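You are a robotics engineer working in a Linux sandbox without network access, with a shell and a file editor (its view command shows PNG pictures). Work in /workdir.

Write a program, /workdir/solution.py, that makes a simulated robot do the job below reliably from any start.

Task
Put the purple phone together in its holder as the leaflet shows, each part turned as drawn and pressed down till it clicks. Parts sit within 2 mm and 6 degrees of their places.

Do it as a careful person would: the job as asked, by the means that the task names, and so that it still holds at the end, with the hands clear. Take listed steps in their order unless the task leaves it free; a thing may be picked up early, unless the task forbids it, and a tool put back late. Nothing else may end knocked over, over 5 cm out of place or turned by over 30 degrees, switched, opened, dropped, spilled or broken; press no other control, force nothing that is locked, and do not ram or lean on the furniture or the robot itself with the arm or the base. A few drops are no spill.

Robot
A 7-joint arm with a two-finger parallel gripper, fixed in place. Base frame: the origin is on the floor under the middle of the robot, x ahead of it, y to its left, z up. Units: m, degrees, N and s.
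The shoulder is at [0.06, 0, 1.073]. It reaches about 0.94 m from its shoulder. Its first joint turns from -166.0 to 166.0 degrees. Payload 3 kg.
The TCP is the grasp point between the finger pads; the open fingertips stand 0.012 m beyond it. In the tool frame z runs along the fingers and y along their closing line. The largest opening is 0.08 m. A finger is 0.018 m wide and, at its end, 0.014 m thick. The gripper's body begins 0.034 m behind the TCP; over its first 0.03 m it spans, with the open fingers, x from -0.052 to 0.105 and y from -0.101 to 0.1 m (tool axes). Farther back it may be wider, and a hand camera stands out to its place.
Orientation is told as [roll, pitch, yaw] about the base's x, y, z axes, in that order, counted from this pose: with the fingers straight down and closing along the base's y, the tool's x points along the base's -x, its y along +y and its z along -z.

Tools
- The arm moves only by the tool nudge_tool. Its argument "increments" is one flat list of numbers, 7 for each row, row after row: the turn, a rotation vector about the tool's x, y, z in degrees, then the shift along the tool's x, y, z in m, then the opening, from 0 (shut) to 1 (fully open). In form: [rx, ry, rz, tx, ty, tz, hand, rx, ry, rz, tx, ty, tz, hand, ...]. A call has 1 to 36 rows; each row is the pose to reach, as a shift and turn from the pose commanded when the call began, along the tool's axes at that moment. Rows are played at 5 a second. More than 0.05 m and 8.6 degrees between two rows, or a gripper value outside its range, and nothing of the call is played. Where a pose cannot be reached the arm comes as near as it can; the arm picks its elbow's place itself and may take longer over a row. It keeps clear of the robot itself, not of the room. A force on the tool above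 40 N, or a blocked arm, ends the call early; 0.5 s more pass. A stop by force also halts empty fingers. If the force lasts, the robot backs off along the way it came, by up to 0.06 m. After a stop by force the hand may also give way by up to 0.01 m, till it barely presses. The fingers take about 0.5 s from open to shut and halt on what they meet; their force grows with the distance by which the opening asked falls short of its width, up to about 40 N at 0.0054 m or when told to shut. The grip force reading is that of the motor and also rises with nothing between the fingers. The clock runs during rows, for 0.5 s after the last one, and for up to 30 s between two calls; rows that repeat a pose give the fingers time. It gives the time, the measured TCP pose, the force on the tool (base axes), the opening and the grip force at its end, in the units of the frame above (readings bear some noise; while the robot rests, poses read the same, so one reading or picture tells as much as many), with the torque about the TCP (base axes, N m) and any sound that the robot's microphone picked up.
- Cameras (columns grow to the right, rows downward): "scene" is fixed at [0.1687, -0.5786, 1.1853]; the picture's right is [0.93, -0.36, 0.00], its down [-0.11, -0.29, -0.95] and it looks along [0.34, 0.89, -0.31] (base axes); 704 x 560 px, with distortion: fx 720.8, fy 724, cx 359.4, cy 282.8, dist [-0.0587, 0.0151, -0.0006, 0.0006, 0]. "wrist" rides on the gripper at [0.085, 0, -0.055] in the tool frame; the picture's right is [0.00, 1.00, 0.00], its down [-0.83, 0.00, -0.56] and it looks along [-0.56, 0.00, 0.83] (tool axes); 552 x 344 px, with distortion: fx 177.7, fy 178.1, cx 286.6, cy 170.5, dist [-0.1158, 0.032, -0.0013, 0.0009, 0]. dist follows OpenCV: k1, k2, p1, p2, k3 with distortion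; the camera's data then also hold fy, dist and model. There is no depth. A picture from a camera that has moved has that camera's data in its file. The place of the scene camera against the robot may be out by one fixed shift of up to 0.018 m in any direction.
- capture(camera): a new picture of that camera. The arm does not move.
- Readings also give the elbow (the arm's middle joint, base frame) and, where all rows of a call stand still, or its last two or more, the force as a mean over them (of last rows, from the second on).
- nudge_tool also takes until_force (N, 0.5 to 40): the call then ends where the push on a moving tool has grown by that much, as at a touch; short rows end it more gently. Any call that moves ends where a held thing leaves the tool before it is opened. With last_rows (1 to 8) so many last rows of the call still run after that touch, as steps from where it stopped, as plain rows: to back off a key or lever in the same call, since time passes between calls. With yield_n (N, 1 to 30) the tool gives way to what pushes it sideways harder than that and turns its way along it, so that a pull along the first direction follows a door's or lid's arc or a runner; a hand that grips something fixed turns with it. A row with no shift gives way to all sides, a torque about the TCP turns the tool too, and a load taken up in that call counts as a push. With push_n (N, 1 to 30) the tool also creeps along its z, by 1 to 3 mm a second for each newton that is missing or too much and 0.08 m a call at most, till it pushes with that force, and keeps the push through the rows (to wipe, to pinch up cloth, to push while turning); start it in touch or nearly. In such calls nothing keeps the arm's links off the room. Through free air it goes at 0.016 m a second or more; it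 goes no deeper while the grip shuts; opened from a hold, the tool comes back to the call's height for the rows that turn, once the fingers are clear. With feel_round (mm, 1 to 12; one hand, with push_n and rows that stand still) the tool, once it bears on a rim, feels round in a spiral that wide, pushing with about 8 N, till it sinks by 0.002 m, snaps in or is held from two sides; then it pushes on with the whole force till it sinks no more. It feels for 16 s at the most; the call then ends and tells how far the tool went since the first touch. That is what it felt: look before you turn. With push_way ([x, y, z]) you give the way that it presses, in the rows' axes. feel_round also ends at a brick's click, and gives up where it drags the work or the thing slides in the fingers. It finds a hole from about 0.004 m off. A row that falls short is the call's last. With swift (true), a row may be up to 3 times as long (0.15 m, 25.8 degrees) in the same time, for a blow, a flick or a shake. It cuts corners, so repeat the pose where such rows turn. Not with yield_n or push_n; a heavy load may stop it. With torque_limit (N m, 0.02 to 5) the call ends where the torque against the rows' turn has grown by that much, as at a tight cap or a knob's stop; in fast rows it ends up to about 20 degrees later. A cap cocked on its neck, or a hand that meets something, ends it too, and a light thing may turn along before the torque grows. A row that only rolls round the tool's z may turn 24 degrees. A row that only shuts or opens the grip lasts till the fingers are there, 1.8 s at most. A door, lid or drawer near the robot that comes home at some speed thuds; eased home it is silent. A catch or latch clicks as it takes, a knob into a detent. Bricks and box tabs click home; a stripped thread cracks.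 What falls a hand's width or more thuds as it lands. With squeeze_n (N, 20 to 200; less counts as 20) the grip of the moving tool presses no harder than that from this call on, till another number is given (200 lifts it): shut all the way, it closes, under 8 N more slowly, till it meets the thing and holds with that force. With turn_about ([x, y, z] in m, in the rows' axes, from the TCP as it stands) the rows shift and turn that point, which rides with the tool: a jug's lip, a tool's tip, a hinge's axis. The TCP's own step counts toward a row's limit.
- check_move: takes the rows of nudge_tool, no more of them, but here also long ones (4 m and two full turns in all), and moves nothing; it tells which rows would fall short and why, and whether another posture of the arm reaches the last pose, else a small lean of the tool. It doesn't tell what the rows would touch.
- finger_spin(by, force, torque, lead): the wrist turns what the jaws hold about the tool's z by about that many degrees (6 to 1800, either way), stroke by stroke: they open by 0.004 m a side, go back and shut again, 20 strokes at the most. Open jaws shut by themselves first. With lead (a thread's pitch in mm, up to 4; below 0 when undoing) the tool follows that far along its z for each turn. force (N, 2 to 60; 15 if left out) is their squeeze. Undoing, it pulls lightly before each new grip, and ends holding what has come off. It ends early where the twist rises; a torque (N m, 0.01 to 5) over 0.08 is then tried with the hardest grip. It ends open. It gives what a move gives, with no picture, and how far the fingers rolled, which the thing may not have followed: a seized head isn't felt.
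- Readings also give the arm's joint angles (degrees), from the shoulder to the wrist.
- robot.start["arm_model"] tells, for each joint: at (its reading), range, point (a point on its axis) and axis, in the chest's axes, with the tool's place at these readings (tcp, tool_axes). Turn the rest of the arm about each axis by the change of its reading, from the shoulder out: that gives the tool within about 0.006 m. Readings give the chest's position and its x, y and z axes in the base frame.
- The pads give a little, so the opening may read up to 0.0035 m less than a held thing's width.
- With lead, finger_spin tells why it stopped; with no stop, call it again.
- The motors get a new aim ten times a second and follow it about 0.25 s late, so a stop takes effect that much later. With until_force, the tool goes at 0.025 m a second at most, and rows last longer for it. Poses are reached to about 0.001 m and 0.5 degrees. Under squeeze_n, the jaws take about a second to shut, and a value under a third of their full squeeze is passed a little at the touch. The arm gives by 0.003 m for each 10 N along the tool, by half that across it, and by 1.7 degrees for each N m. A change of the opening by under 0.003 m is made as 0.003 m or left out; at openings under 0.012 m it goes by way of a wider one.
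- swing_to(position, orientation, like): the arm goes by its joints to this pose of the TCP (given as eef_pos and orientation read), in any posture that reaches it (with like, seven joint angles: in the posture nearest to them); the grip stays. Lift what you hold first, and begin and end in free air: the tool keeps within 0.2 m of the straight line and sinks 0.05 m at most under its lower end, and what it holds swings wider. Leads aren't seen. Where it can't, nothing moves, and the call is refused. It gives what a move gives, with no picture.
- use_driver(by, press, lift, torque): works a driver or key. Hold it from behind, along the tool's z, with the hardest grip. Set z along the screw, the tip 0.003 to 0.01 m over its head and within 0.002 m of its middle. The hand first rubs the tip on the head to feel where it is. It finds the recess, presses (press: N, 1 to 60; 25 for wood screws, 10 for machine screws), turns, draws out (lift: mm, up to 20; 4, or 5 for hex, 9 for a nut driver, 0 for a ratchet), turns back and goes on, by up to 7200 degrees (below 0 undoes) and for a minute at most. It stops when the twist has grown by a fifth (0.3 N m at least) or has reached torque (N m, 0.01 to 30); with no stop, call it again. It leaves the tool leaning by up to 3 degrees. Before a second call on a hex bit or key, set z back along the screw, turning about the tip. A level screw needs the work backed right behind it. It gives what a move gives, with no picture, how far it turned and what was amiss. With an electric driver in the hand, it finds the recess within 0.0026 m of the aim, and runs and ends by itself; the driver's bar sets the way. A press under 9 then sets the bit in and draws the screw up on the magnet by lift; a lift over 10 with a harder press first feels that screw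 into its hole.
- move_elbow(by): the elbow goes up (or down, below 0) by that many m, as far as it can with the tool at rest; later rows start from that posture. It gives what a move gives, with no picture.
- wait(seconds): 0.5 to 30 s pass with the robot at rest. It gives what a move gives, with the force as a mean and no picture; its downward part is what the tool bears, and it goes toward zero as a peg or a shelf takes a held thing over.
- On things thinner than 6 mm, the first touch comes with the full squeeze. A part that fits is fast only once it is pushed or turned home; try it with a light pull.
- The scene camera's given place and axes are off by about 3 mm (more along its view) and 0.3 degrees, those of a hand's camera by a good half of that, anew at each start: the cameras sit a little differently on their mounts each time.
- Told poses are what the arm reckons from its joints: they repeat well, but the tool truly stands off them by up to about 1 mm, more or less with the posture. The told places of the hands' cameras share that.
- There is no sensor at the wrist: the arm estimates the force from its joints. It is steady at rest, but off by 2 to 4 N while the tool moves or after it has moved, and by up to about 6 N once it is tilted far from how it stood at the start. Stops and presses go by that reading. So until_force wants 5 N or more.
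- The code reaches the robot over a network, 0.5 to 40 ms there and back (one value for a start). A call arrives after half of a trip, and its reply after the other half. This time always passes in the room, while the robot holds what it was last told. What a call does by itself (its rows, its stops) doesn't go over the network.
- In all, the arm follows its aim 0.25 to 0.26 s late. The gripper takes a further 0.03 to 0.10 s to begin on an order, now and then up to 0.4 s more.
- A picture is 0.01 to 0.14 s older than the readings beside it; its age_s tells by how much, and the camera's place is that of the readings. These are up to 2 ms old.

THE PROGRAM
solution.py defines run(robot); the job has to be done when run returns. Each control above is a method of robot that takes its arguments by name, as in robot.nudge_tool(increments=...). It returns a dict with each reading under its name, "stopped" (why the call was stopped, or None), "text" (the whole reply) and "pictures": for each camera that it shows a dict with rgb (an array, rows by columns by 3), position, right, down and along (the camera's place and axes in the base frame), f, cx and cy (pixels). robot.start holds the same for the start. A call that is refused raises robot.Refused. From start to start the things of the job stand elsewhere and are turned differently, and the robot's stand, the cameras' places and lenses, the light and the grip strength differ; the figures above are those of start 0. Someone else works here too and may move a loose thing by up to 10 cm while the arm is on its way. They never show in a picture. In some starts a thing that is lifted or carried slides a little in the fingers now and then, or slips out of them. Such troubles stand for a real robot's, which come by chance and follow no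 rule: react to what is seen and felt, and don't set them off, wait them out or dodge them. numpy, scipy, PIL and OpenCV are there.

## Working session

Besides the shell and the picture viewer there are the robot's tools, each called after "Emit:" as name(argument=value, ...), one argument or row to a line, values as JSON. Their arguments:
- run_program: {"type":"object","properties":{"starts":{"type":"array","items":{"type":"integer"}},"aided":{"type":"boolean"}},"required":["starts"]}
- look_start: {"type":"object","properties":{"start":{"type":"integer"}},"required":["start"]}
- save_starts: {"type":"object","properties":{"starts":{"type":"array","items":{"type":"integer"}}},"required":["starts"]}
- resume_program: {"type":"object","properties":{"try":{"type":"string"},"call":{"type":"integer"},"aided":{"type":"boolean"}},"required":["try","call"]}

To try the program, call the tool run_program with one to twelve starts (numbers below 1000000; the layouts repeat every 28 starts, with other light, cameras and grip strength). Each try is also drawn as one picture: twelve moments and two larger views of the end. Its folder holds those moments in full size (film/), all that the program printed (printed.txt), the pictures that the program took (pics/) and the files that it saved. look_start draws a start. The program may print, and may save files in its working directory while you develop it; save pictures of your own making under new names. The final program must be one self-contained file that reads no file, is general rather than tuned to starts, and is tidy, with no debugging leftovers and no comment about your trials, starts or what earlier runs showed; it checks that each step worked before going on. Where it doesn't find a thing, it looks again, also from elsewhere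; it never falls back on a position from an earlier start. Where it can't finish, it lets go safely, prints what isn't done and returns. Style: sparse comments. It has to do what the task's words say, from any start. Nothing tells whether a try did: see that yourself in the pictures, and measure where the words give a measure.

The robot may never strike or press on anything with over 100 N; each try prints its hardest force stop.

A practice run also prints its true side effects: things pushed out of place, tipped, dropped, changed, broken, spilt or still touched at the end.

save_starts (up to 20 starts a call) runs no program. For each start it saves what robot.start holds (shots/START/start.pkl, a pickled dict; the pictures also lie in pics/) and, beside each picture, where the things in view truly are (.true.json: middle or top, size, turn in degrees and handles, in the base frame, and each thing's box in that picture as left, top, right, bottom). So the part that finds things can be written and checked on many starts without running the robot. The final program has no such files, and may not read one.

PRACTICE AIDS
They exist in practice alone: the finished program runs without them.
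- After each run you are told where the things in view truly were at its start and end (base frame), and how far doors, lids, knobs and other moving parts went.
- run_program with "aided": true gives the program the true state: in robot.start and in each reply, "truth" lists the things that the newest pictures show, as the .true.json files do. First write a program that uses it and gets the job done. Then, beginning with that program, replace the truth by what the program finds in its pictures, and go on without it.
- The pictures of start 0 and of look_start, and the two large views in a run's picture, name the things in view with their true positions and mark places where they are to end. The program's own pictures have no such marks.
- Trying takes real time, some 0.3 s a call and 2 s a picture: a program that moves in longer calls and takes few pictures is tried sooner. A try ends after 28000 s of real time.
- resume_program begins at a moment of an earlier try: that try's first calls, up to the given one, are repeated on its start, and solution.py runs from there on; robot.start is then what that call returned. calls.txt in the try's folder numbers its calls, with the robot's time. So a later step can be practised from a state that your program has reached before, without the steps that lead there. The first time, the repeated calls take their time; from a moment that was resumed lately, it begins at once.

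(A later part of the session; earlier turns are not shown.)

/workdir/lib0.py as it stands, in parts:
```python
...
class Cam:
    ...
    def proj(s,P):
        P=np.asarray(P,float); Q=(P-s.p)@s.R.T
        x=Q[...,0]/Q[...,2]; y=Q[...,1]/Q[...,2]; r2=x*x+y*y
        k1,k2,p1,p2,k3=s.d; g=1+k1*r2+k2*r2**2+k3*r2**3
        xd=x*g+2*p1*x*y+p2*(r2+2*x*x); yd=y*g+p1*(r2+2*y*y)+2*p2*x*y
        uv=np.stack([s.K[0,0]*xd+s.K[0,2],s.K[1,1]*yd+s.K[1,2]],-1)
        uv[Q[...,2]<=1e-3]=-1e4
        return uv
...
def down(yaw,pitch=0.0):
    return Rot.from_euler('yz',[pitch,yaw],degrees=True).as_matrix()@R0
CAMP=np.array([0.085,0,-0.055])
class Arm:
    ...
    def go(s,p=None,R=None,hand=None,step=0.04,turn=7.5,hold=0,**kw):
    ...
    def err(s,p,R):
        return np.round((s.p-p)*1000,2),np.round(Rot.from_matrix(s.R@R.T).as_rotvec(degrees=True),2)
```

Emit:
run_program(
  starts=[1],
  aided=true,
)

```text
start 1: the program ran to its end; ended at 67 s after 92 calls; force stops 0; side effects: none; picture: runs/005_start1/film.png
truly, at the start (base frame, m): phone chassis middle [0.473, 0.525, 0.755], turned -95.0 degrees; logic board middle [0.567, 0.516, 0.753], turned -95.0 degrees; port board middle [0.652, 0.129, 0.753], turned -86.0 degrees; selfie camera middle [0.656, 0.076, 0.753], turned -86.0 degrees; ear speaker middle [0.66, 0.022, 0.753], turned -86.0 degrees; headphone module middle [0.665, -0.032, 0.753], turned -86.0 degrees; speaker block middle [0.602, 0.126, 0.754], turned -86.0 degrees; coin motor middle [0.606, 0.072, 0.753], turned -86.0 degrees; wide camera middle [0.611, 0.018, 0.753], turned -86.0 degrees; zoom camera middle [0.615, -0.036, 0.753], turned -86.0 degrees; square shield middle [0.55, 0.121, 0.752], turned -86.0 degrees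; long shield middle [0.555, 0.068, 0.752], turned -86.0 degrees; micro sim middle [0.559, 0.014, 0.751], turned -86.0 degrees; memory card middle [0.563, -0.04, 0.751], turned -86.0 degrees; link board middle [0.499, 0.117, 0.752], turned -86.0 degrees; pouch battery middle [0.716, 0.107, 0.753], turned -86.0 degrees
truly, at the end (base frame, m): phone chassis middle [0.473, 0.525, 0.755], turned -95.0 degrees; logic board middle [0.567, 0.516, 0.753], turned -95.0 degrees; port board middle [0.652, 0.129, 0.753], turned -86.0 degrees; selfie camera middle [0.656, 0.076, 0.753], turned -86.0 degrees; speaker block middle [0.602, 0.126, 0.754], turned -86.0 degrees; pouch battery middle [0.716, 0.107, 0.753], turned -86.0 degrees; charging coil middle [0.724, 0.0, 0.752], turned -86.0 degrees; back shell middle [0.663, 0.507, 0.754], turned -95.0 degrees; large parts rest middle [0.565, 0.517, 0.748], turned -95.0 degrees; plus plate middle [0.515, 0.728, 0.752], turned -90.0 degrees; power bank top middle [0.6, 0.728, 0.756], turned -90.0 degrees; port cover middle [0.685, 0.7, 0.754], turned 0.0 degrees; power bank parts rest middle [0.6, 0.79, 0.748], turned -90.0 degrees; button cap middle [0.685, 0.76, 0.754], turned -90.0 degrees
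5 ,  0.16, -0.1 ]), array([ 0.09, -0.05, -0.4 ])) [41.8, 70.5, 12.2, 48.6, -13.0, 61.8, -7.5]
big60 None (array([-0.3 , -0.94, -0.8 ]), array([-0.04,  0.14,  0.1 ])) [43.6, 54.1, 13.0, 80.2, -14.3, 47.4, 1.0]
{'name': 'phone chassis', 'centre': [0.473, 0.525, 0.755], 'size': [0.14, 0.066, 0.008], 'yaw': -95.0, 'tilt': 0, 'foot_top_z': [0.751, 0.759]}
{'name': 'logic board', 'centre': [0.567, 0.516, 0.753], 'size': [0.1, 0.058, 0.004], 'yaw': -95.0, 'tilt': 0, 'foot_top_z': [0.751, 0.755]}
{'name': 'port board', 'centre': [0.652, 0.129, 0.753], 'size': [0.015, 0.026, 0.005], 'yaw': -86.0, 'tilt': 0, 'foot_top_z': [0.751, 0.756]}
{'name': 'selfie camera', 'centre': [0.656, 0.076, 0.753], 'size': [0.009, 0.009, 0.004], 'yaw': -86.0, 'tilt': 0, 'foot_top_z': [0.751, 0.755]}
{'name': 'ear speaker', 'centre': [0.66, 0.022, 0.753], 'size': [0.008, 0.014, 0.004], 'yaw': -86.0, 'tilt': 0, 'foot_top_z': [0.751, 0.755]}
{'name': 'headphone module', 'centre': [0.665, -0.032, 0.753], 'size': [0.01, 0.009, 0.004], 'yaw': -86.0, 'tilt': 0, 'foot_top_z': [0.751, 0.755]}
{'name': 'speaker block', 'centre': [0.602, 0.126, 0.754], 'size': [0.015, 0.016, 0.005], 'yaw': -86.0, 'tilt': 0, 'foot_top_z': [0.751, 0.756]}
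{'name': 'coin motor', 'centre': [0.606, 0.072, 0.753], 'size': [0.009, 0.009, 0.004], 'yaw': -86.0, 'tilt': 0, 'foot_top_z': [0.751, 0.755]}
{'name': 'wide camera', 'centre': [0.611, 0.018, 0.753], 'size': [0.012, 0.012, 0.004], 'yaw': -86.0, 'tilt': 0, 'foot_top_z': [0.751, 0.755]}
{'name': 'zoom camera', 'centre': [0.615, -0.036, 0.753], 'size': [0.01, 0.01, 0.004], 'yaw': -86.0, 'tilt': 0, 'foot_top_z': [0.751, 0.755]}
{'name': 'square shield', 'centre': [0.55, 0.121, 0.752], 'size': [0.017, 0.019, 0.002], 'yaw': -86.0, 'tilt': 0, 'foot_top_z': [0.751, 0.753]}
{'name': 'long shield', 'centre': [0.555, 0.068, 0.752], 'size': [0.03, 0.012, 0.002], 'yaw': -86.0, 'tilt': 0, 'foot_top_z': [0.751, 0.753]}
{'name': 'micro sim', 'centre': [0.559, 0.014, 0.751], 'size': [0.015, 0.012, 0.001], 'yaw': -86.0, 'tilt': 0, 'foot_top_z': [0.751, 0.752]}
{'name': 'memory card', 'centre': [0.563, -0.04, 0.751], 'size': [0.015, 0.011, 0.001], 'yaw': -86.0, 'tilt': 0, 'foot_top_z': [0.751, 0.752]}
{'name': 'link board', 'centre': [0.499, 0.117, 0.752], 'size': [0.015, 0.011, 0.002], 'yaw': -86.0, 'tilt': 0, 'foot_top_z': [0.751, 0.753]}
{'name': 'pouch battery', 'centre': [0.716, 0.107, 0.753], 'size': [0.076, 0.038, 0.004], 'yaw': -86.0, 'tilt': 0, 'foot_top_z': [0.751, 0.755]}
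```

```bash
cd /workdir; cat > vis.py <<'EOF'
from lib0 import *
import pickle
def ortho(c,ctr,yaw,z,w,h,s=0.0002):
    X,Y=np.meshgrid((np.arange(round(w/s))+.5)*s-w/2,h/2-(np.arange(round(h/s))+.5)*s)
    a=np.radians(yaw); W=np.stack([ctr[0]+X*np.cos(a)-Y*np.sin(a),ctr[1]+X*np.sin(a)+Y*np.cos(a),X*0+z],-1)
    uv=c.proj(W).astype(np.float32)
    return cv2.remap(c.rgb,uv[...,0],uv[...,1],cv2.INTER_CUBIC)
def save(f,im,g=1.0):
    cv2.imwrite(f,(np.clip((im/255.)**(1/g),0,1)*255).astype(np.uint8)[...,::-1])
def grid(ims,n):
    ims=list(ims)
    while len(ims)%n: ims.append(ims[0]*0)
    return np.vstack([np.hstack(ims[k:k+n]) for k in range(0,len(ims),n)])
EOF
python3 -c "
from vis import *
P=pickle.load(open('runs/005_start1/ex3.pkl','rb'))
Rm=Rot.from_euler('z',-86,degrees=True).as_matrix()[:2,:2]; m=np.array([0.612,0.045])
ims=[];k=0
for j,y in enumerate((-0.107,-0.055,-0.003,0.047)):
    row=[]
    for x in (0.081,0.027,-0.027,-0.081)[::1 if j%2==0 else -1]:
        row.append(ortho(Cam(P[k][1]),m+Rm@[x,y],-86,0.754,0.054,0.036,0.00012));k+=1
    ims=(row[::-1] if j%2==0 else row)+ims
a=grid(ims,4)
b=np.hstack([ortho(Cam(P[k][1]),m+Rm@[x,0.108],-86,0.754,0.108,0.05,0.00012) for k,x in ((17,-0.054),(16,0.054))])
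save('tmp/a.png',np.vstack([b,a]),1.5)
"
```

```text
(no output)
```

View /workdir/tmp/a.png

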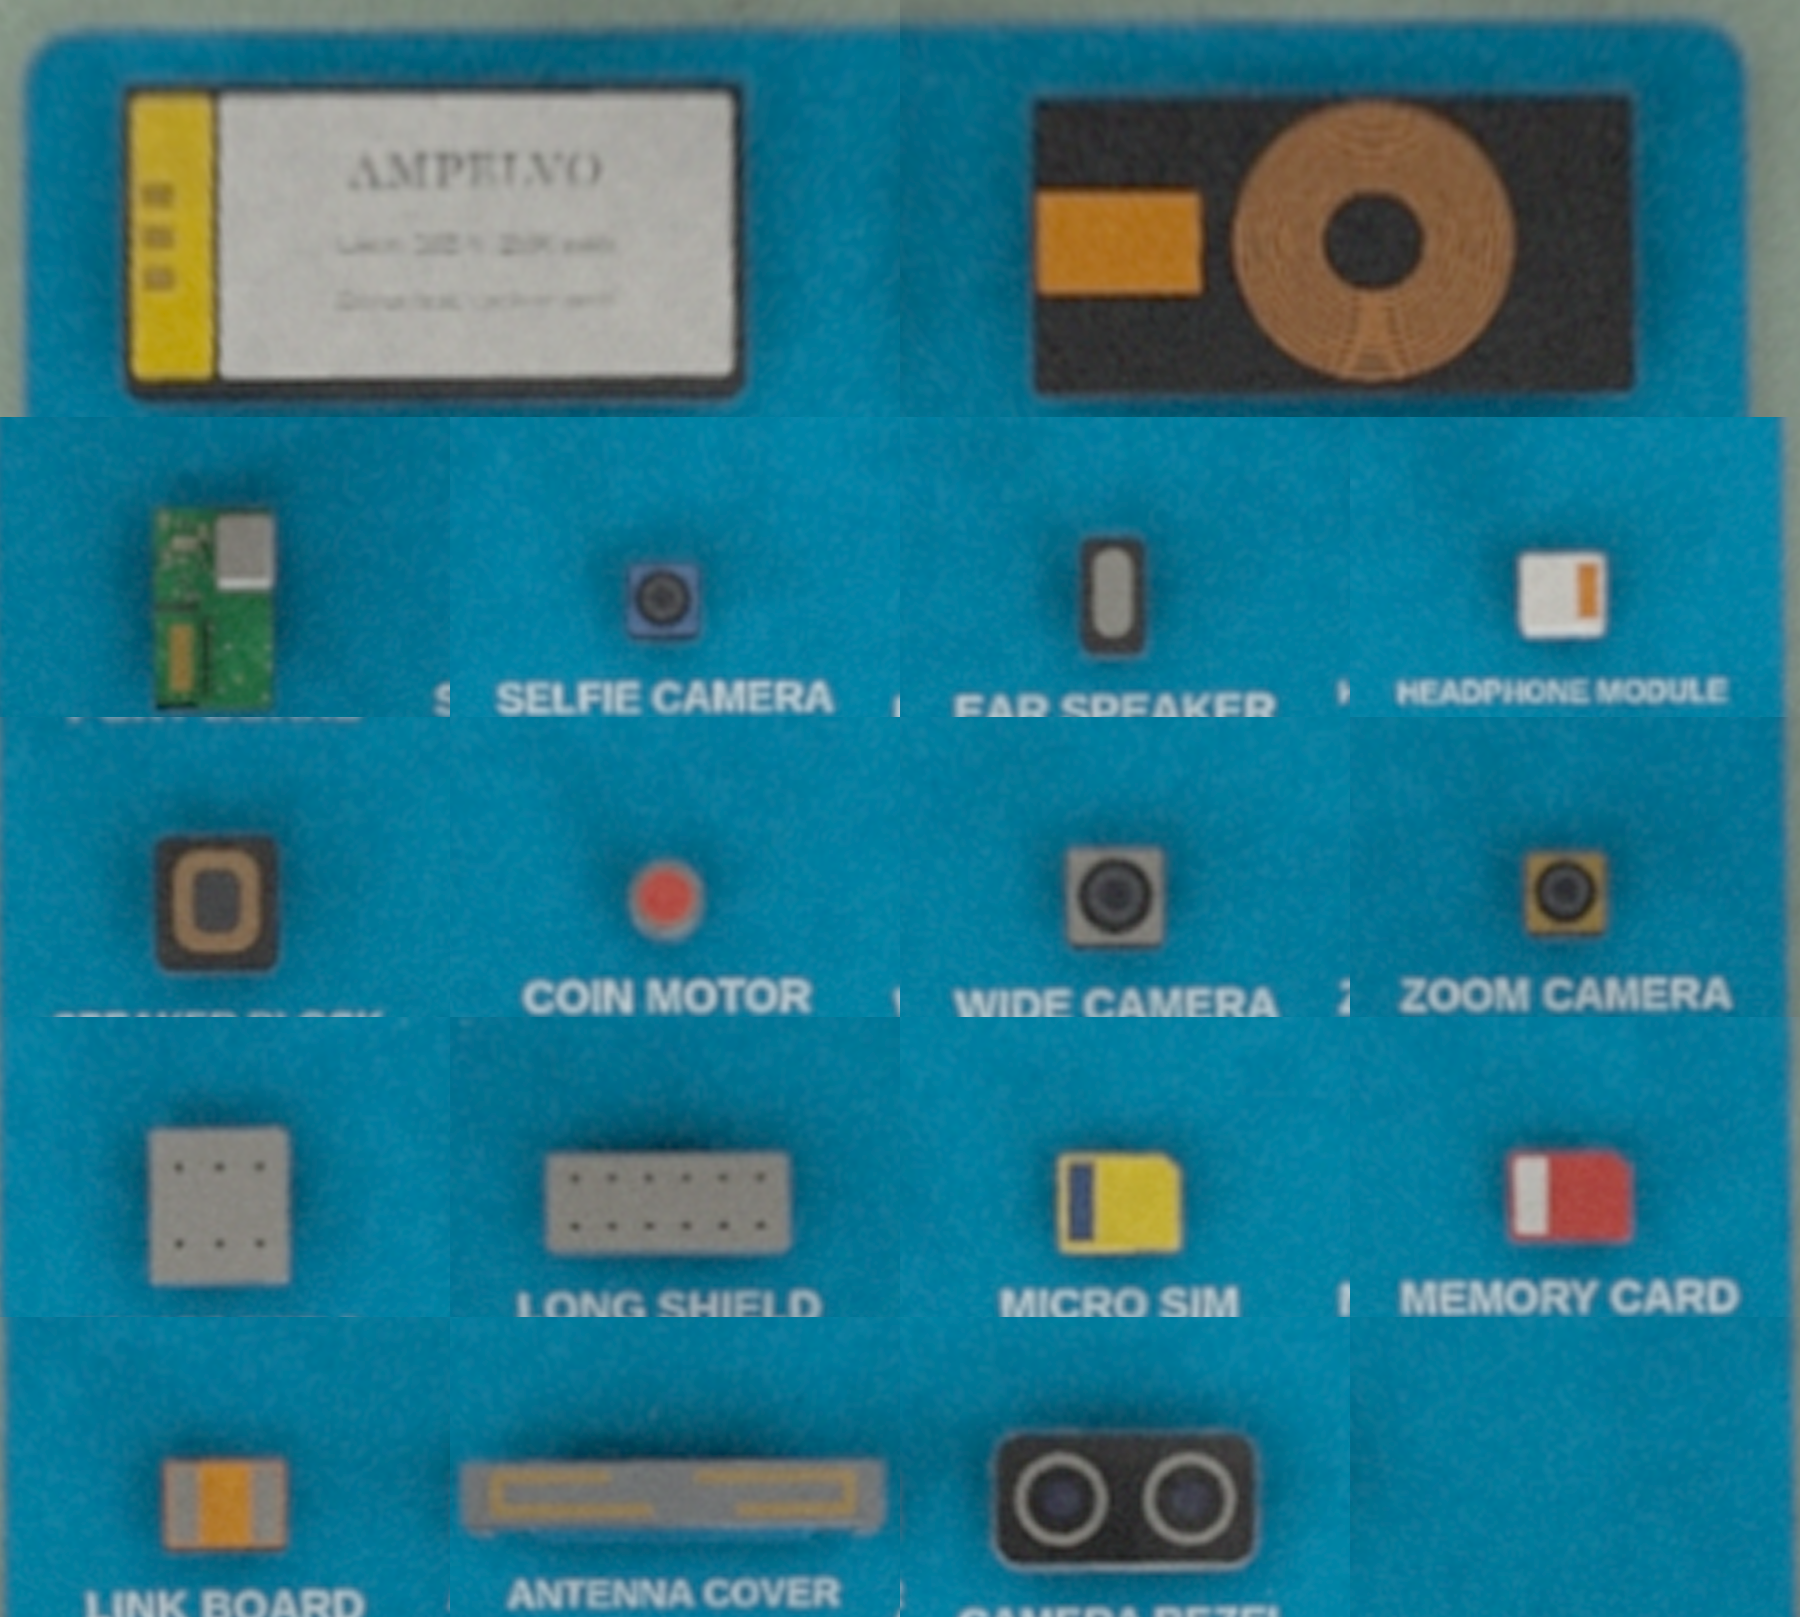

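```bash
cd /workdir; python3 -c "
from vis import *
P=pickle.load(open('runs/005_start1/ex3.pkl','rb'))
print([(i,p[0],p[2]) for i,p in enumerate(P) if i>17])
C=[Cam(p[1]) for p in P]
a=ortho(C[28],(0.473,0.525),-95,0.754,0.16,0.08,0.0001)
b=ortho(C[34],(0.567,0.516),-95,0.753,0.16,0.07,0.0001)
save('tmp/a.png',np.vstack([a,b]),1.5)
a=ortho(C[21],(0.635,0.305),-90,0.755,0.24,0.13,0.00015)
b=ortho(C[37],(0.663,0.507),-95,0.757,0.16,0.08,0.0001)
save('tmp/b.png',np.vstack([a,b]),1.8)
"
```

```text
[(18, 'holder', [0.6605, 0.244, 0.7991]), (19, 'holder', [0.7093, 0.2428, 0.7998]), (20, 'holder', [0.6603, 0.3039, 0.8009]), (21, 'holder', [0.7098, 0.3036, 0.7995]), (22, 'holder', [0.6602, 0.3636, 0.8005]), (23, 'holder', [0.7097, 0.3626, 0.7993]), (24, 'big', [0.5098, 0.4709, 0.785]), (25, 'big', [0.5101, 0.52, 0.7855]), (26, 'big', [0.5094, 0.5695, 0.7849]), (27, 'big', [0.5494, 0.4697, 0.785]), (28, 'big', [0.5505, 0.52, 0.7856]), (29, 'big', [0.5491, 0.5698, 0.785]), (30, 'big', [0.6108, 0.4696, 0.7845]), (31, 'big', [0.6096, 0.5194, 0.7848]), (32, 'big', [0.61, 0.5708, 0.7848]), (33, 'big', [0.6507, 0.4694, 0.7855]), (34, 'big', [0.6487, 0.5195, 0.7851]), (35, 'big', [0.6491, 0.5454, 0.7853]), (36, 'big', [0.6799, 0.4582, 0.7853]), (37, 'big', [0.6796, 0.5086, 0.7849]), (38, 'big', [0.6798, 0.5104, 0.7846]), (39, 'big60', [0.589, 0.4853, 0.7855]), (40, 'big60', [0.4901, 0.4844, 0.7851]), (41, 'big60', [0.5898, 0.535, 0.7849]), (42, 'big60', [0.4904, 0.5343, 0.7853]), (43, 'big60', [0.5905, 0.5848, 0.7849]), (44, 'big60', [0.4897, 0.5837, 0.7842])]
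```

View /workdir/tmp/a.png

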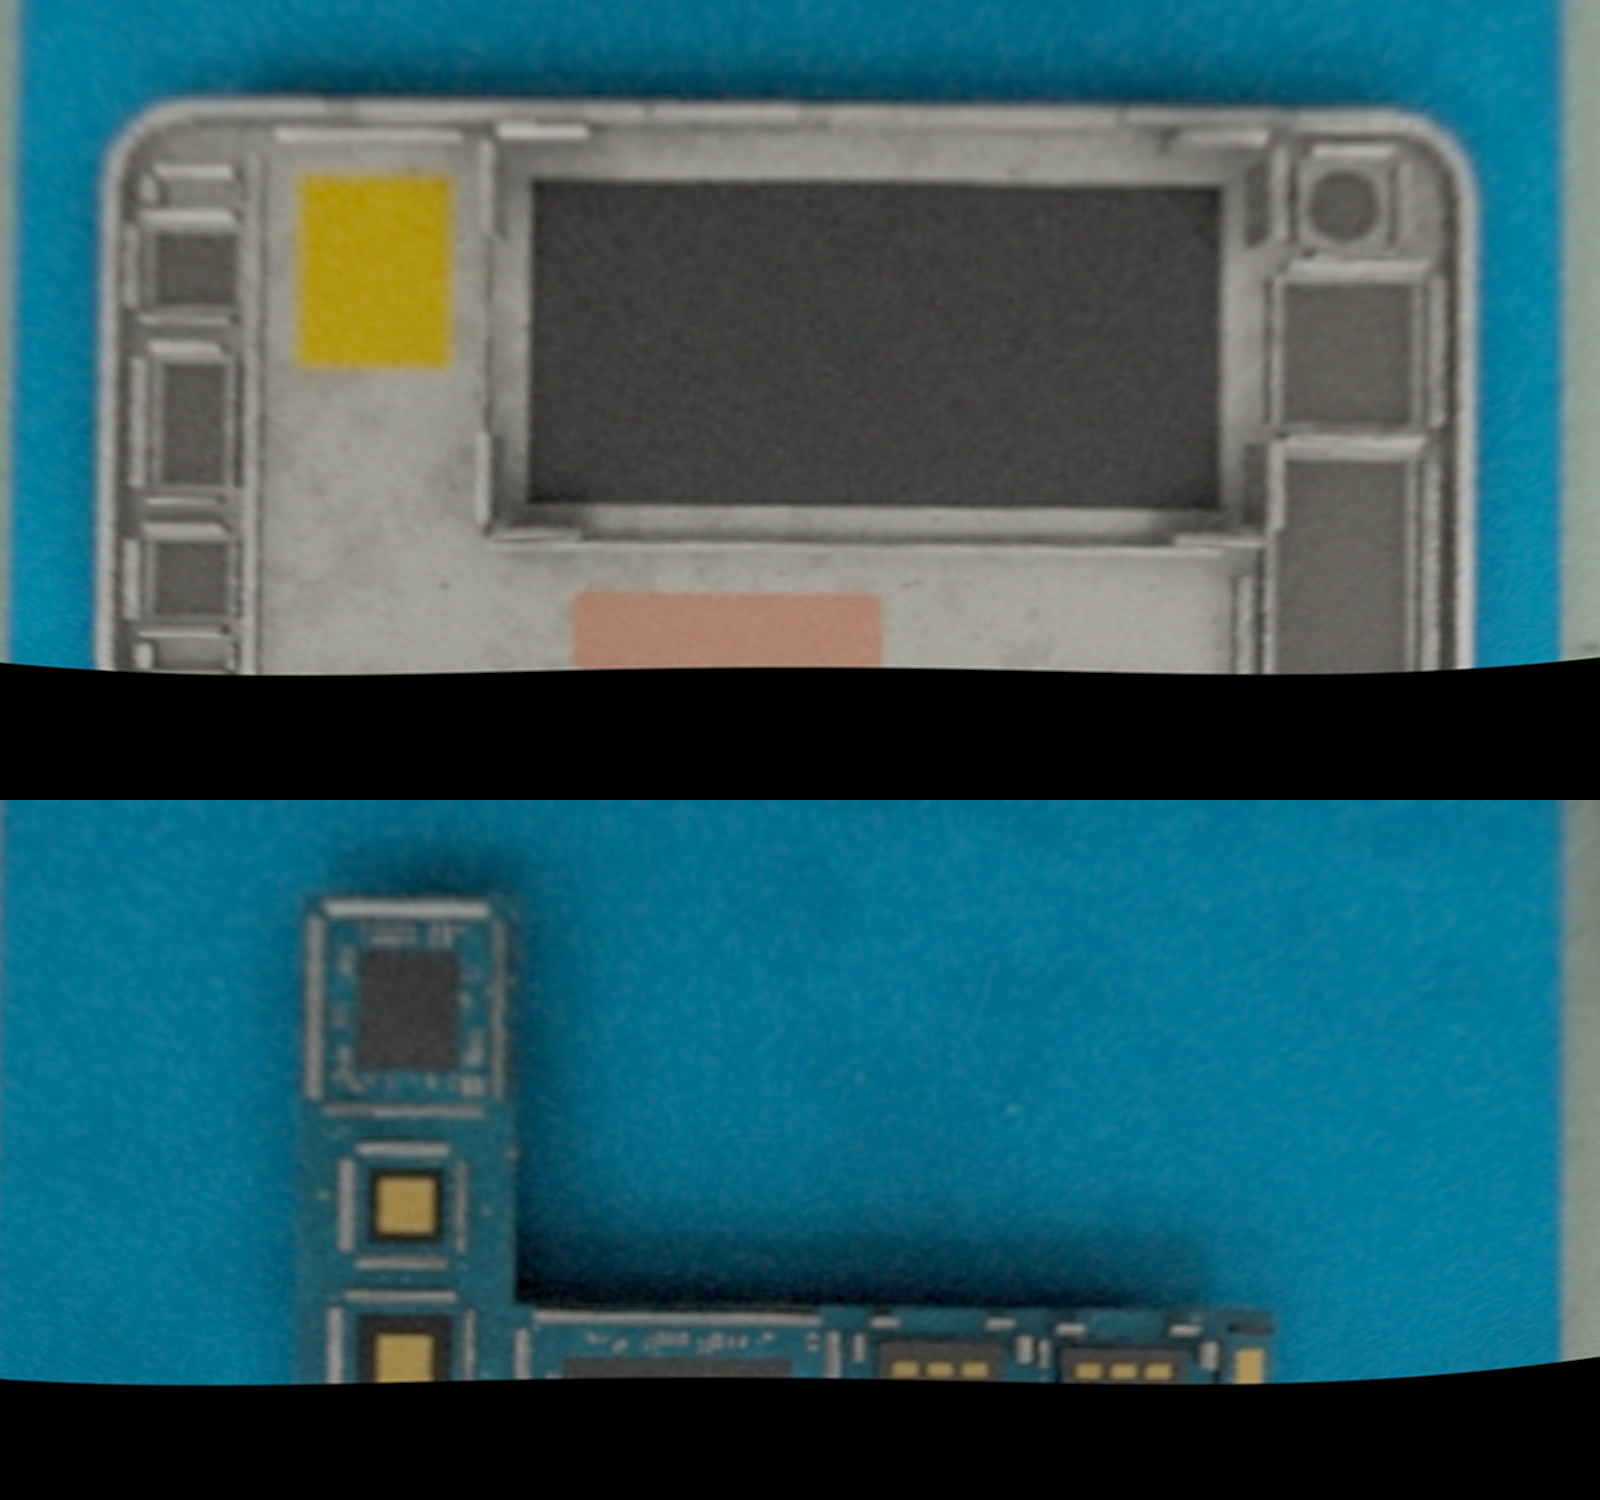

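View /workdir/tmp/b.png

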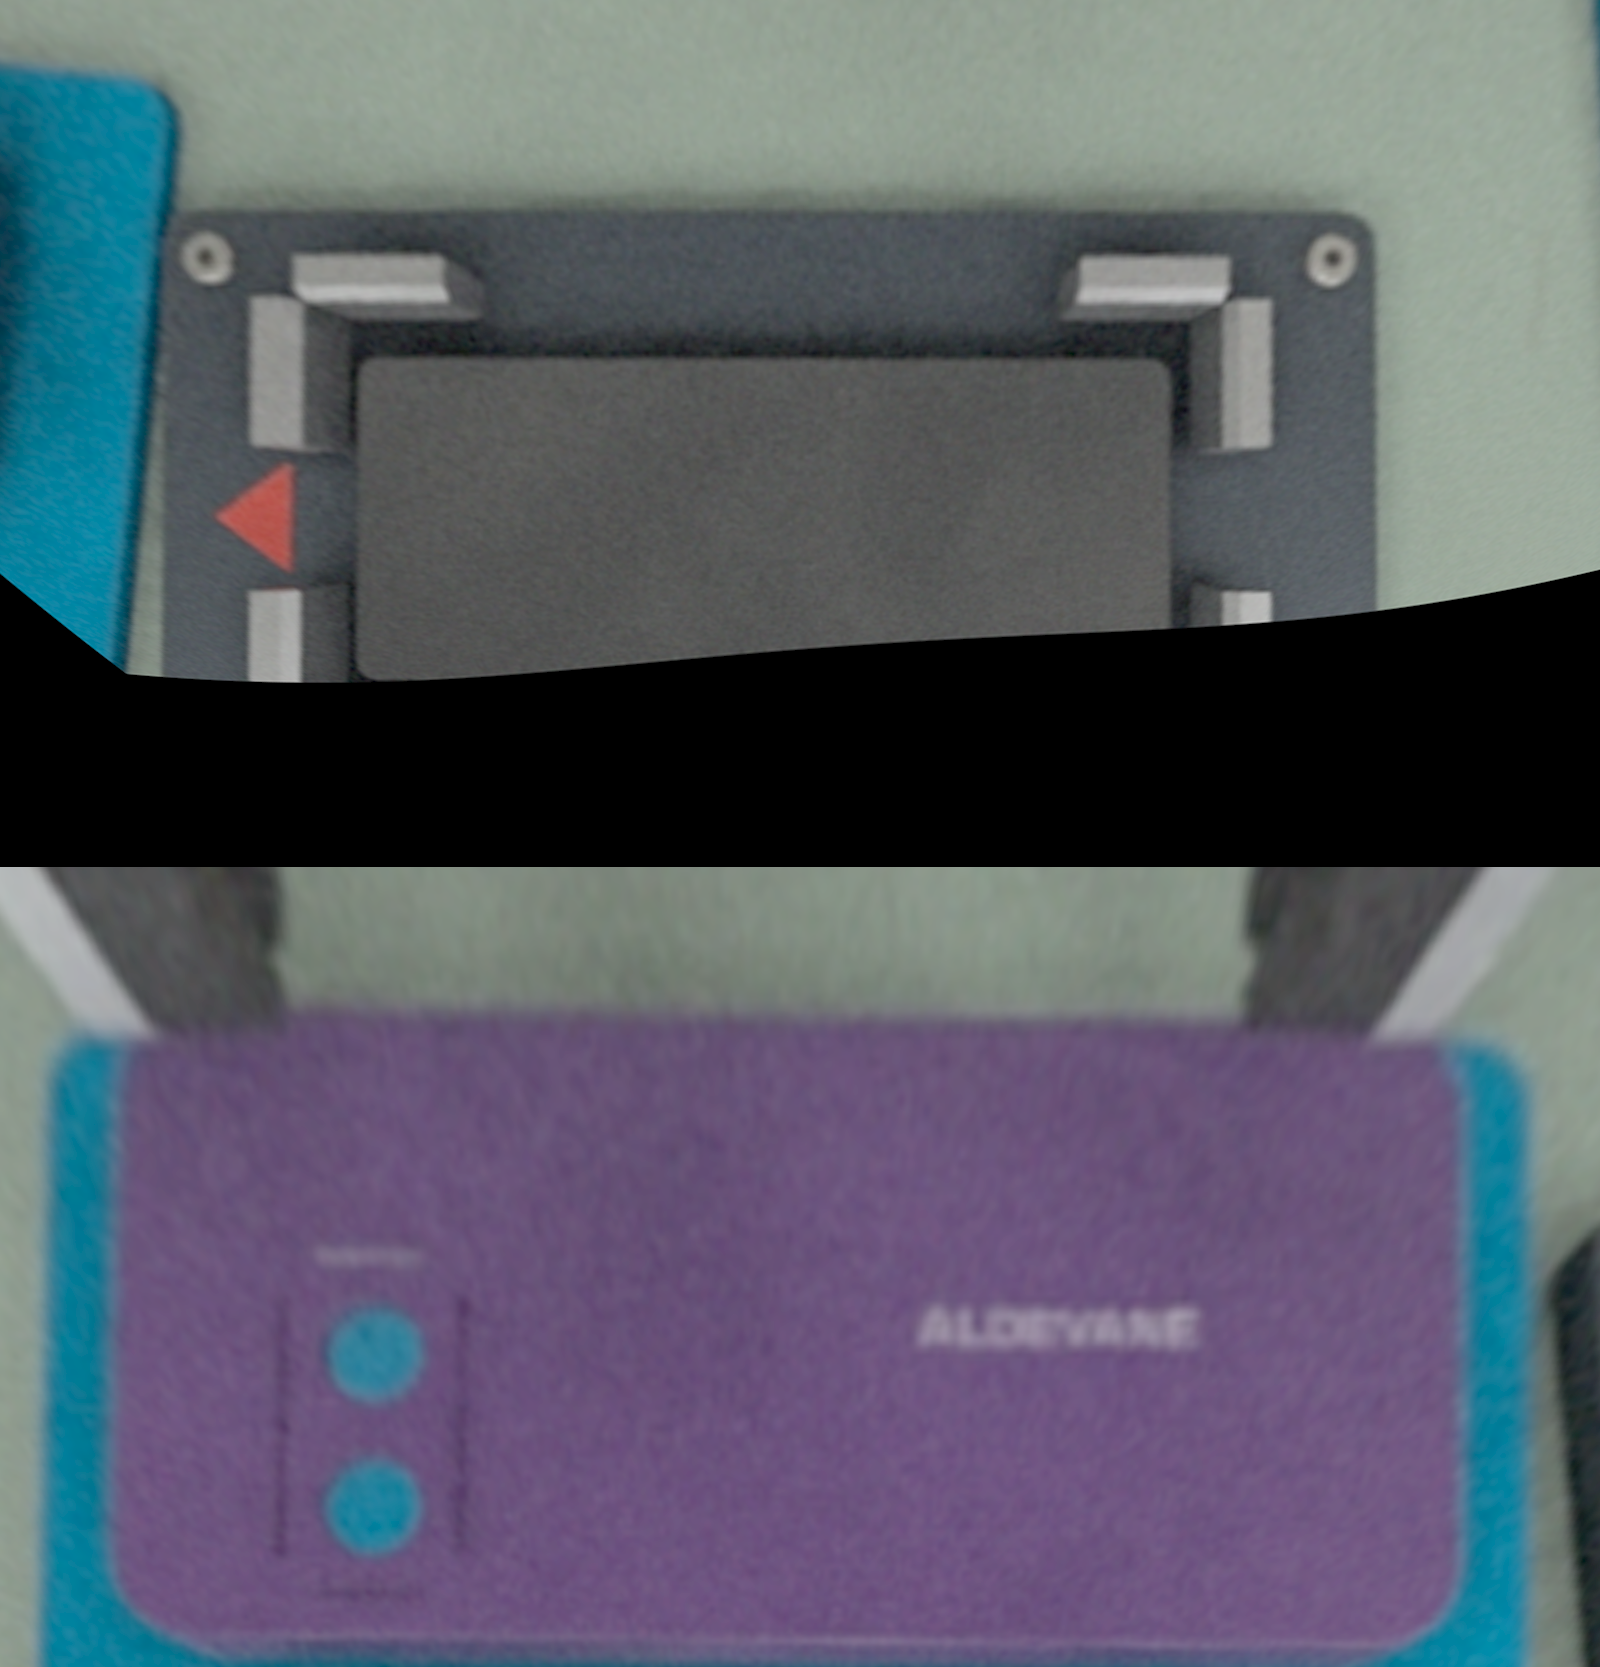

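```bash
cd /workdir; cat > ex4.py <<'EOF'
import pickle
def run(robot):
    a=Arm(robot); pics=[]
    def shot(p,R,tag):
        o=a.go(p,R,hold=2)
        print(len(pics),tag,o['stopped'],a.err(p,R),o['joint angles'])
        c=robot.capture(camera='wrist'); pics.append((tag,c['pictures']['wrist'],o['eef_pos'],o['orientation'],o['joint angles'],o['gripper_width']))
    def view(c,yaw,pitch,h,back,tag):
        R=down(yaw,pitch); f=np.array([np.cos(np.radians(yaw)),np.sin(np.radians(yaw)),0])
        p=np.array([c[0],c[1],0.754+h])-f*back-R@CAMP
        if a.p[2]<p[2]-0.002: a.go([a.p[0],a.p[1],p[2]])
        shot(p,R,tag)
    a.go([0.5,0.0,0.86],down(4))
    for yaw in (-86,-40,4,50,94,140,184):
        view((0.58,0.045),yaw,0,0.12,0.05,'cal')
    for p in (-20,20): view((0.58,0.045),94,p,0.14,0.05-p*0.002,'cal')
    Rm=Rot.from_euler('z',-86,degrees=True).as_matrix()[:2,:2]; m=np.array([0.612,0.045])
    for y in (-0.107,-0.055,-0.003,0.047,0.108):
        for x in (0.054,-0.054): view(m+Rm@[x,y],4,-20,0.052,0.075,'side')
    view(m+Rm@[-0.027,-0.107],94,-20,0.052,0.07,'side')
    a.go(a.p+[0,0,0.04])
    for yaw in (4,94,-60,184): view((0.635,0.305),yaw,0,0.10,0.04,'holder')
    a.go(a.p+[0,0,0.03]); a.go(R=down(90))
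    Rm=Rot.from_euler('z',-95,degrees=True).as_matrix()[:2,:2]
    for name,c in (('chassis',np.array([0.473,0.525])),('board',np.array([0.567,0.516]))):
        for yaw in (85,175,265 if 0 else 85,-5,-80):
            for x in (-0.045,0.0,0.045):
                if yaw==85 and pics[-1][0]==name+'175':
                    a.go(a.p+[0,0,0.02],down(85)); break
                view(c+Rm@[x,0],yaw,-8,0.068,0.035,name+str(yaw))
        a.go(a.p+[0,0,0.02],down(0))
        for x in (-0.05,0.0,0.05): view(c+Rm@[x,0],-5,-20,0.055,0.075,name+'side')
        a.go(a.p+[0,0,0.02],down(85))
    c=np.array([0.663,0.507])
    view(c,85,-8,0.075,0.05,'shell'); view(c,-5,-20,0.055,0.085,'shell'); view(c+Rm@[-0.03,0],-5,-8,0.07,0.045,'shell')
    pickle.dump(pics,open('ex4.pkl','wb'))
EOF
cat lib0.py ex4.py > solution.py
```

```text
(no output)
```

Emit:
run_program(
  starts=[1],
)

```text
start 1: the program ran to its end; ended at 135 s after 125 calls; force stops 0; side effects: none; picture: runs/006_start1/film.png
truly, at the start (base frame, m): phone chassis middle [0.473, 0.525, 0.755], turned -95.0 degrees; logic board middle [0.567, 0.516, 0.753], turned -95.0 degrees; port board middle [0.652, 0.129, 0.753], turned -86.0 degrees; selfie camera middle [0.656, 0.076, 0.753], turned -86.0 degrees; ear speaker middle [0.66, 0.022, 0.753], turned -86.0 degrees; headphone module middle [0.665, -0.032, 0.753], turned -86.0 degrees; speaker block middle [0.602, 0.126, 0.754], turned -86.0 degrees; coin motor middle [0.606, 0.072, 0.753], turned -86.0 degrees; wide camera middle [0.611, 0.018, 0.753], turned -86.0 degrees; zoom camera middle [0.615, -0.036, 0.753], turned -86.0 degrees; square shield middle [0.55, 0.121, 0.752], turned -86.0 degrees; long shield middle [0.555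, 0.068, 0.752], turned -86.0 degrees; micro sim middle [0.559, 0.014, 0.751], turned -86.0 degrees; memory card middle [0.563, -0.04, 0.751], turned -86.0 degrees; link board middle [0.499, 0.117, 0.752], turned -86.0 degrees; pouch battery middle [0.716, 0.107, 0.753], turned -86.0 degrees
truly, at the end (base frame, m): phone chassis middle [0.473, 0.525, 0.755], turned -95.0 degrees; logic board middle [0.567, 0.516, 0.753], turned -95.0 degrees; headphone module middle [0.665, -0.032, 0.753], turned -86.0 degrees; pouch battery middle [0.716, 0.107, 0.753], turned -86.0 degrees; charging coil middle [0.724, 0.0, 0.752], turned -86.0 degrees; back shell middle [0.663, 0.507, 0.754], turned -95.0 degrees; large parts rest middle [0.565, 0.517, 0.748], turned -95.0 degrees; port cover middle [0.685, 0.7, 0.754], turned 0.0 degrees; power bank top middle [0.6, 0.728, 0.756], turned -90.0 degrees; button cap middle [0.685, 0.76, 0.754], turned -90.0 degrees; plus plate middle [0.515, 0.728, 0.752], turned -90.0 degrees; power bank parts rest middle [0.6, 0.79, 0.748], turned -90.0 degrees; phone leaflet middle [0.902, 0.228, 0.873], turned -94.0 degrees
0.26,  0.22, -0.2 ])) [105.8, 85.0, -70.4, 85.9, 72.0, 53.8, 32.3]
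37 chassisside None (array([-0.59,  0.36, -0.39]), array([ 0.08, -0.11, -0.17])) [110.1, 81.5, -68.5, 97.5, 74.7, 49.2, 25.5]
38 chassisside None (array([ 0.96, -0.33,  0.31]), array([ 0.09, -0.11,  0.33])) [113.2, 79.1, -68.0, 107.1, 79.0, 46.6, 17.6]
39 board85 None (array([ 0.93, -0.74,  0.34]), array([-0.2 ,  0.02, -0.2 ])) [73.9, 83.5, -58.0, 48.8, 69.6, 66.7, -55.7]
40 board85 None (array([-0.35,  0.49, -0.46]), array([ 0.1 , -0.01, -0.1 ])) [80.9, 76.9, -56.7, 67.5, 71.0, 62.4, -65.2]
41 board85 None (array([-0.13, -0.68, -0.26]), array([ 0. , -0. , -0.1])) [85.4, 73.4, -58.2, 79.9, 74.2, 60.8, -72.9]
42 board175 None (array([0.49, 0.62, 0.64]), array([0.3 , 0.07, 0.06])) [81.6, 70.7, -50.6, 70.6, 59.9, 69.7, -150.4]
43 board175 None (array([-0.99, -0.45, -0.16]), array([-0.28,  0.23, -0.06])) [85.9, 66.9, -52.7, 82.8, 61.3, 67.4, -156.6]
44 board175 None (array([ 0.63, -0.42,  0.04]), array([-0.02, -0.2 , -0.  ])) [89.0, 63.7, -54.4, 92.9, 63.0, 64.5, -162.7]
45 board-5 None (array([-0.73,  0.42,  0.04]), array([-0.17,  0.32,  0.17])) [74.9, 87.1, -67.4, 52.3, 69.1, 67.6, 31.7]
46 board-5 None (array([ 0.29,  0.15, -0.16]), array([ 0.19, -0.12,  0.23])) [81.6, 82.7, -65.8, 69.2, 70.6, 62.9, 22.9]
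47 board-5 None (array([-0.49, -0.32,  0.04]), array([ 0.2 , -0.02, -0.27])) [85.8, 80.4, -66.4, 80.7, 73.6, 60.9, 16.0]
48 board-80 None (array([ 0.21, -0.06, -0.26]), array([-0.31,  0.05,  0.09])) [85.2, 84.6, -70.7, 69.6, 69.4, 75.4, 100.4]
49 board-80 None (array([-0.17,  0.06, -0.26]), array([-0. , -0. ,  0.2])) [90.1, 83.2, -71.5, 81.7, 71.8, 73.1, 93.3]
50 board-80 None (array([-0.45,  0.09, -0.06]), array([-0. ,  0. , -0.3])) [93.4, 82.1, -72.0, 91.1, 73.6, 71.5, 87.7]
51 boardside None (array([ 0.35, -0.45, -0.79]), array([-0.17,  0.22, -0.17])) [89.5, 86.3, -68.6, 70.1, 67.5, 54.1, 32.4]
52 boardside None (array([-0.19, -0.54,  0.61]), array([-0.12, -0.29,  0.07])) [94.5, 82.1, -66.5, 83.9, 70.0, 48.9, 24.0]
53 boardside None (array([-0.04,  0.57, -0.19]), array([0.38, 0.07, 0.14])) [97.5, 79.4, -65.9, 94.1, 74.7, 46.1, 15.8]
54 shell None (array([-0.35, -0.27, -0.96]), array([-0.19,  0.12,  0.11])) [56.7, 85.6, -51.4, 33.6, 61.2, 69.5, -57.3]
55 shell None (array([-0.43,  0.29,  0.11]), array([-0.1 , -0.09, -0.03])) [77.3, 84.1, -63.4, 64.6, 62.5, 50.8, 27.4]
56 shell None (array([-12.46,  -8.9 ,   2.44]), array([-0.17, -4.2 ,  0.04])) [59.3, 89.3, -61.6, 34.4, 58.4, 64.8, 35.8]
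```

```bash
cd /workdir; python3 -c "
from vis import *
P=pickle.load(open('runs/006_start1/ex4.pkl','rb'))
print([(i,p[0]) for i,p in enumerate(P)])
def big(i,x0=60,x1=510,y0=20,y1=215,f=4): return cv2.resize(P[i][1]['rgb'][y0:y1,x0:x1],None,fx=f,fy=f,interpolation=cv2.INTER_CUBIC)
save('tmp/a.png',np.vstack([big(i,130,450,90,215,3) for i in (9,11,13,15,17)]).copy(),1.5)
save('tmp/a.png',np.hstack([np.vstack([big(i,130,450,90,215,3) for i in r]) for r in ((10,12,14,16,18),(9,11,13,15,17))]),1.5)
"
```

```text
[(0, 'cal'), (1, 'cal'), (2, 'cal'), (3, 'cal'), (4, 'cal'), (5, 'cal'), (6, 'cal'), (7, 'cal'), (8, 'cal'), (9, 'side'), (10, 'side'), (11, 'side'), (12, 'side'), (13, 'side'), (14, 'side'), (15, 'side'), (16, 'side'), (17, 'side'), (18, 'side'), (19, 'side'), (20, 'holder'), (21, 'holder'), (22, 'holder'), (23, 'holder'), (24, 'chassis85'), (25, 'chassis85'), (26, 'chassis85'), (27, 'chassis175'), (28, 'chassis175'), (29, 'chassis175'), (30, 'chassis-5'), (31, 'chassis-5'), (32, 'chassis-5'), (33, 'chassis-80'), (34, 'chassis-80'), (35, 'chassis-80'), (36, 'chassisside'), (37, 'chassisside'), (38, 'chassisside'), (39, 'board85'), (40, 'board85'), (41, 'board85'), (42, 'board175'), (43, 'board175'), (44, 'board175'), (45, 'board-5'), (46, 'board-5'), (47, 'board-5'), (48, 'board-80'), (49, 'board-80'), (50, 'board-80'), (51, 'boardside'), (52, 'boardside'), (53, 'boardside'), (54, 'shell'), (55, 'shell'), (56, 'shell')]
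```

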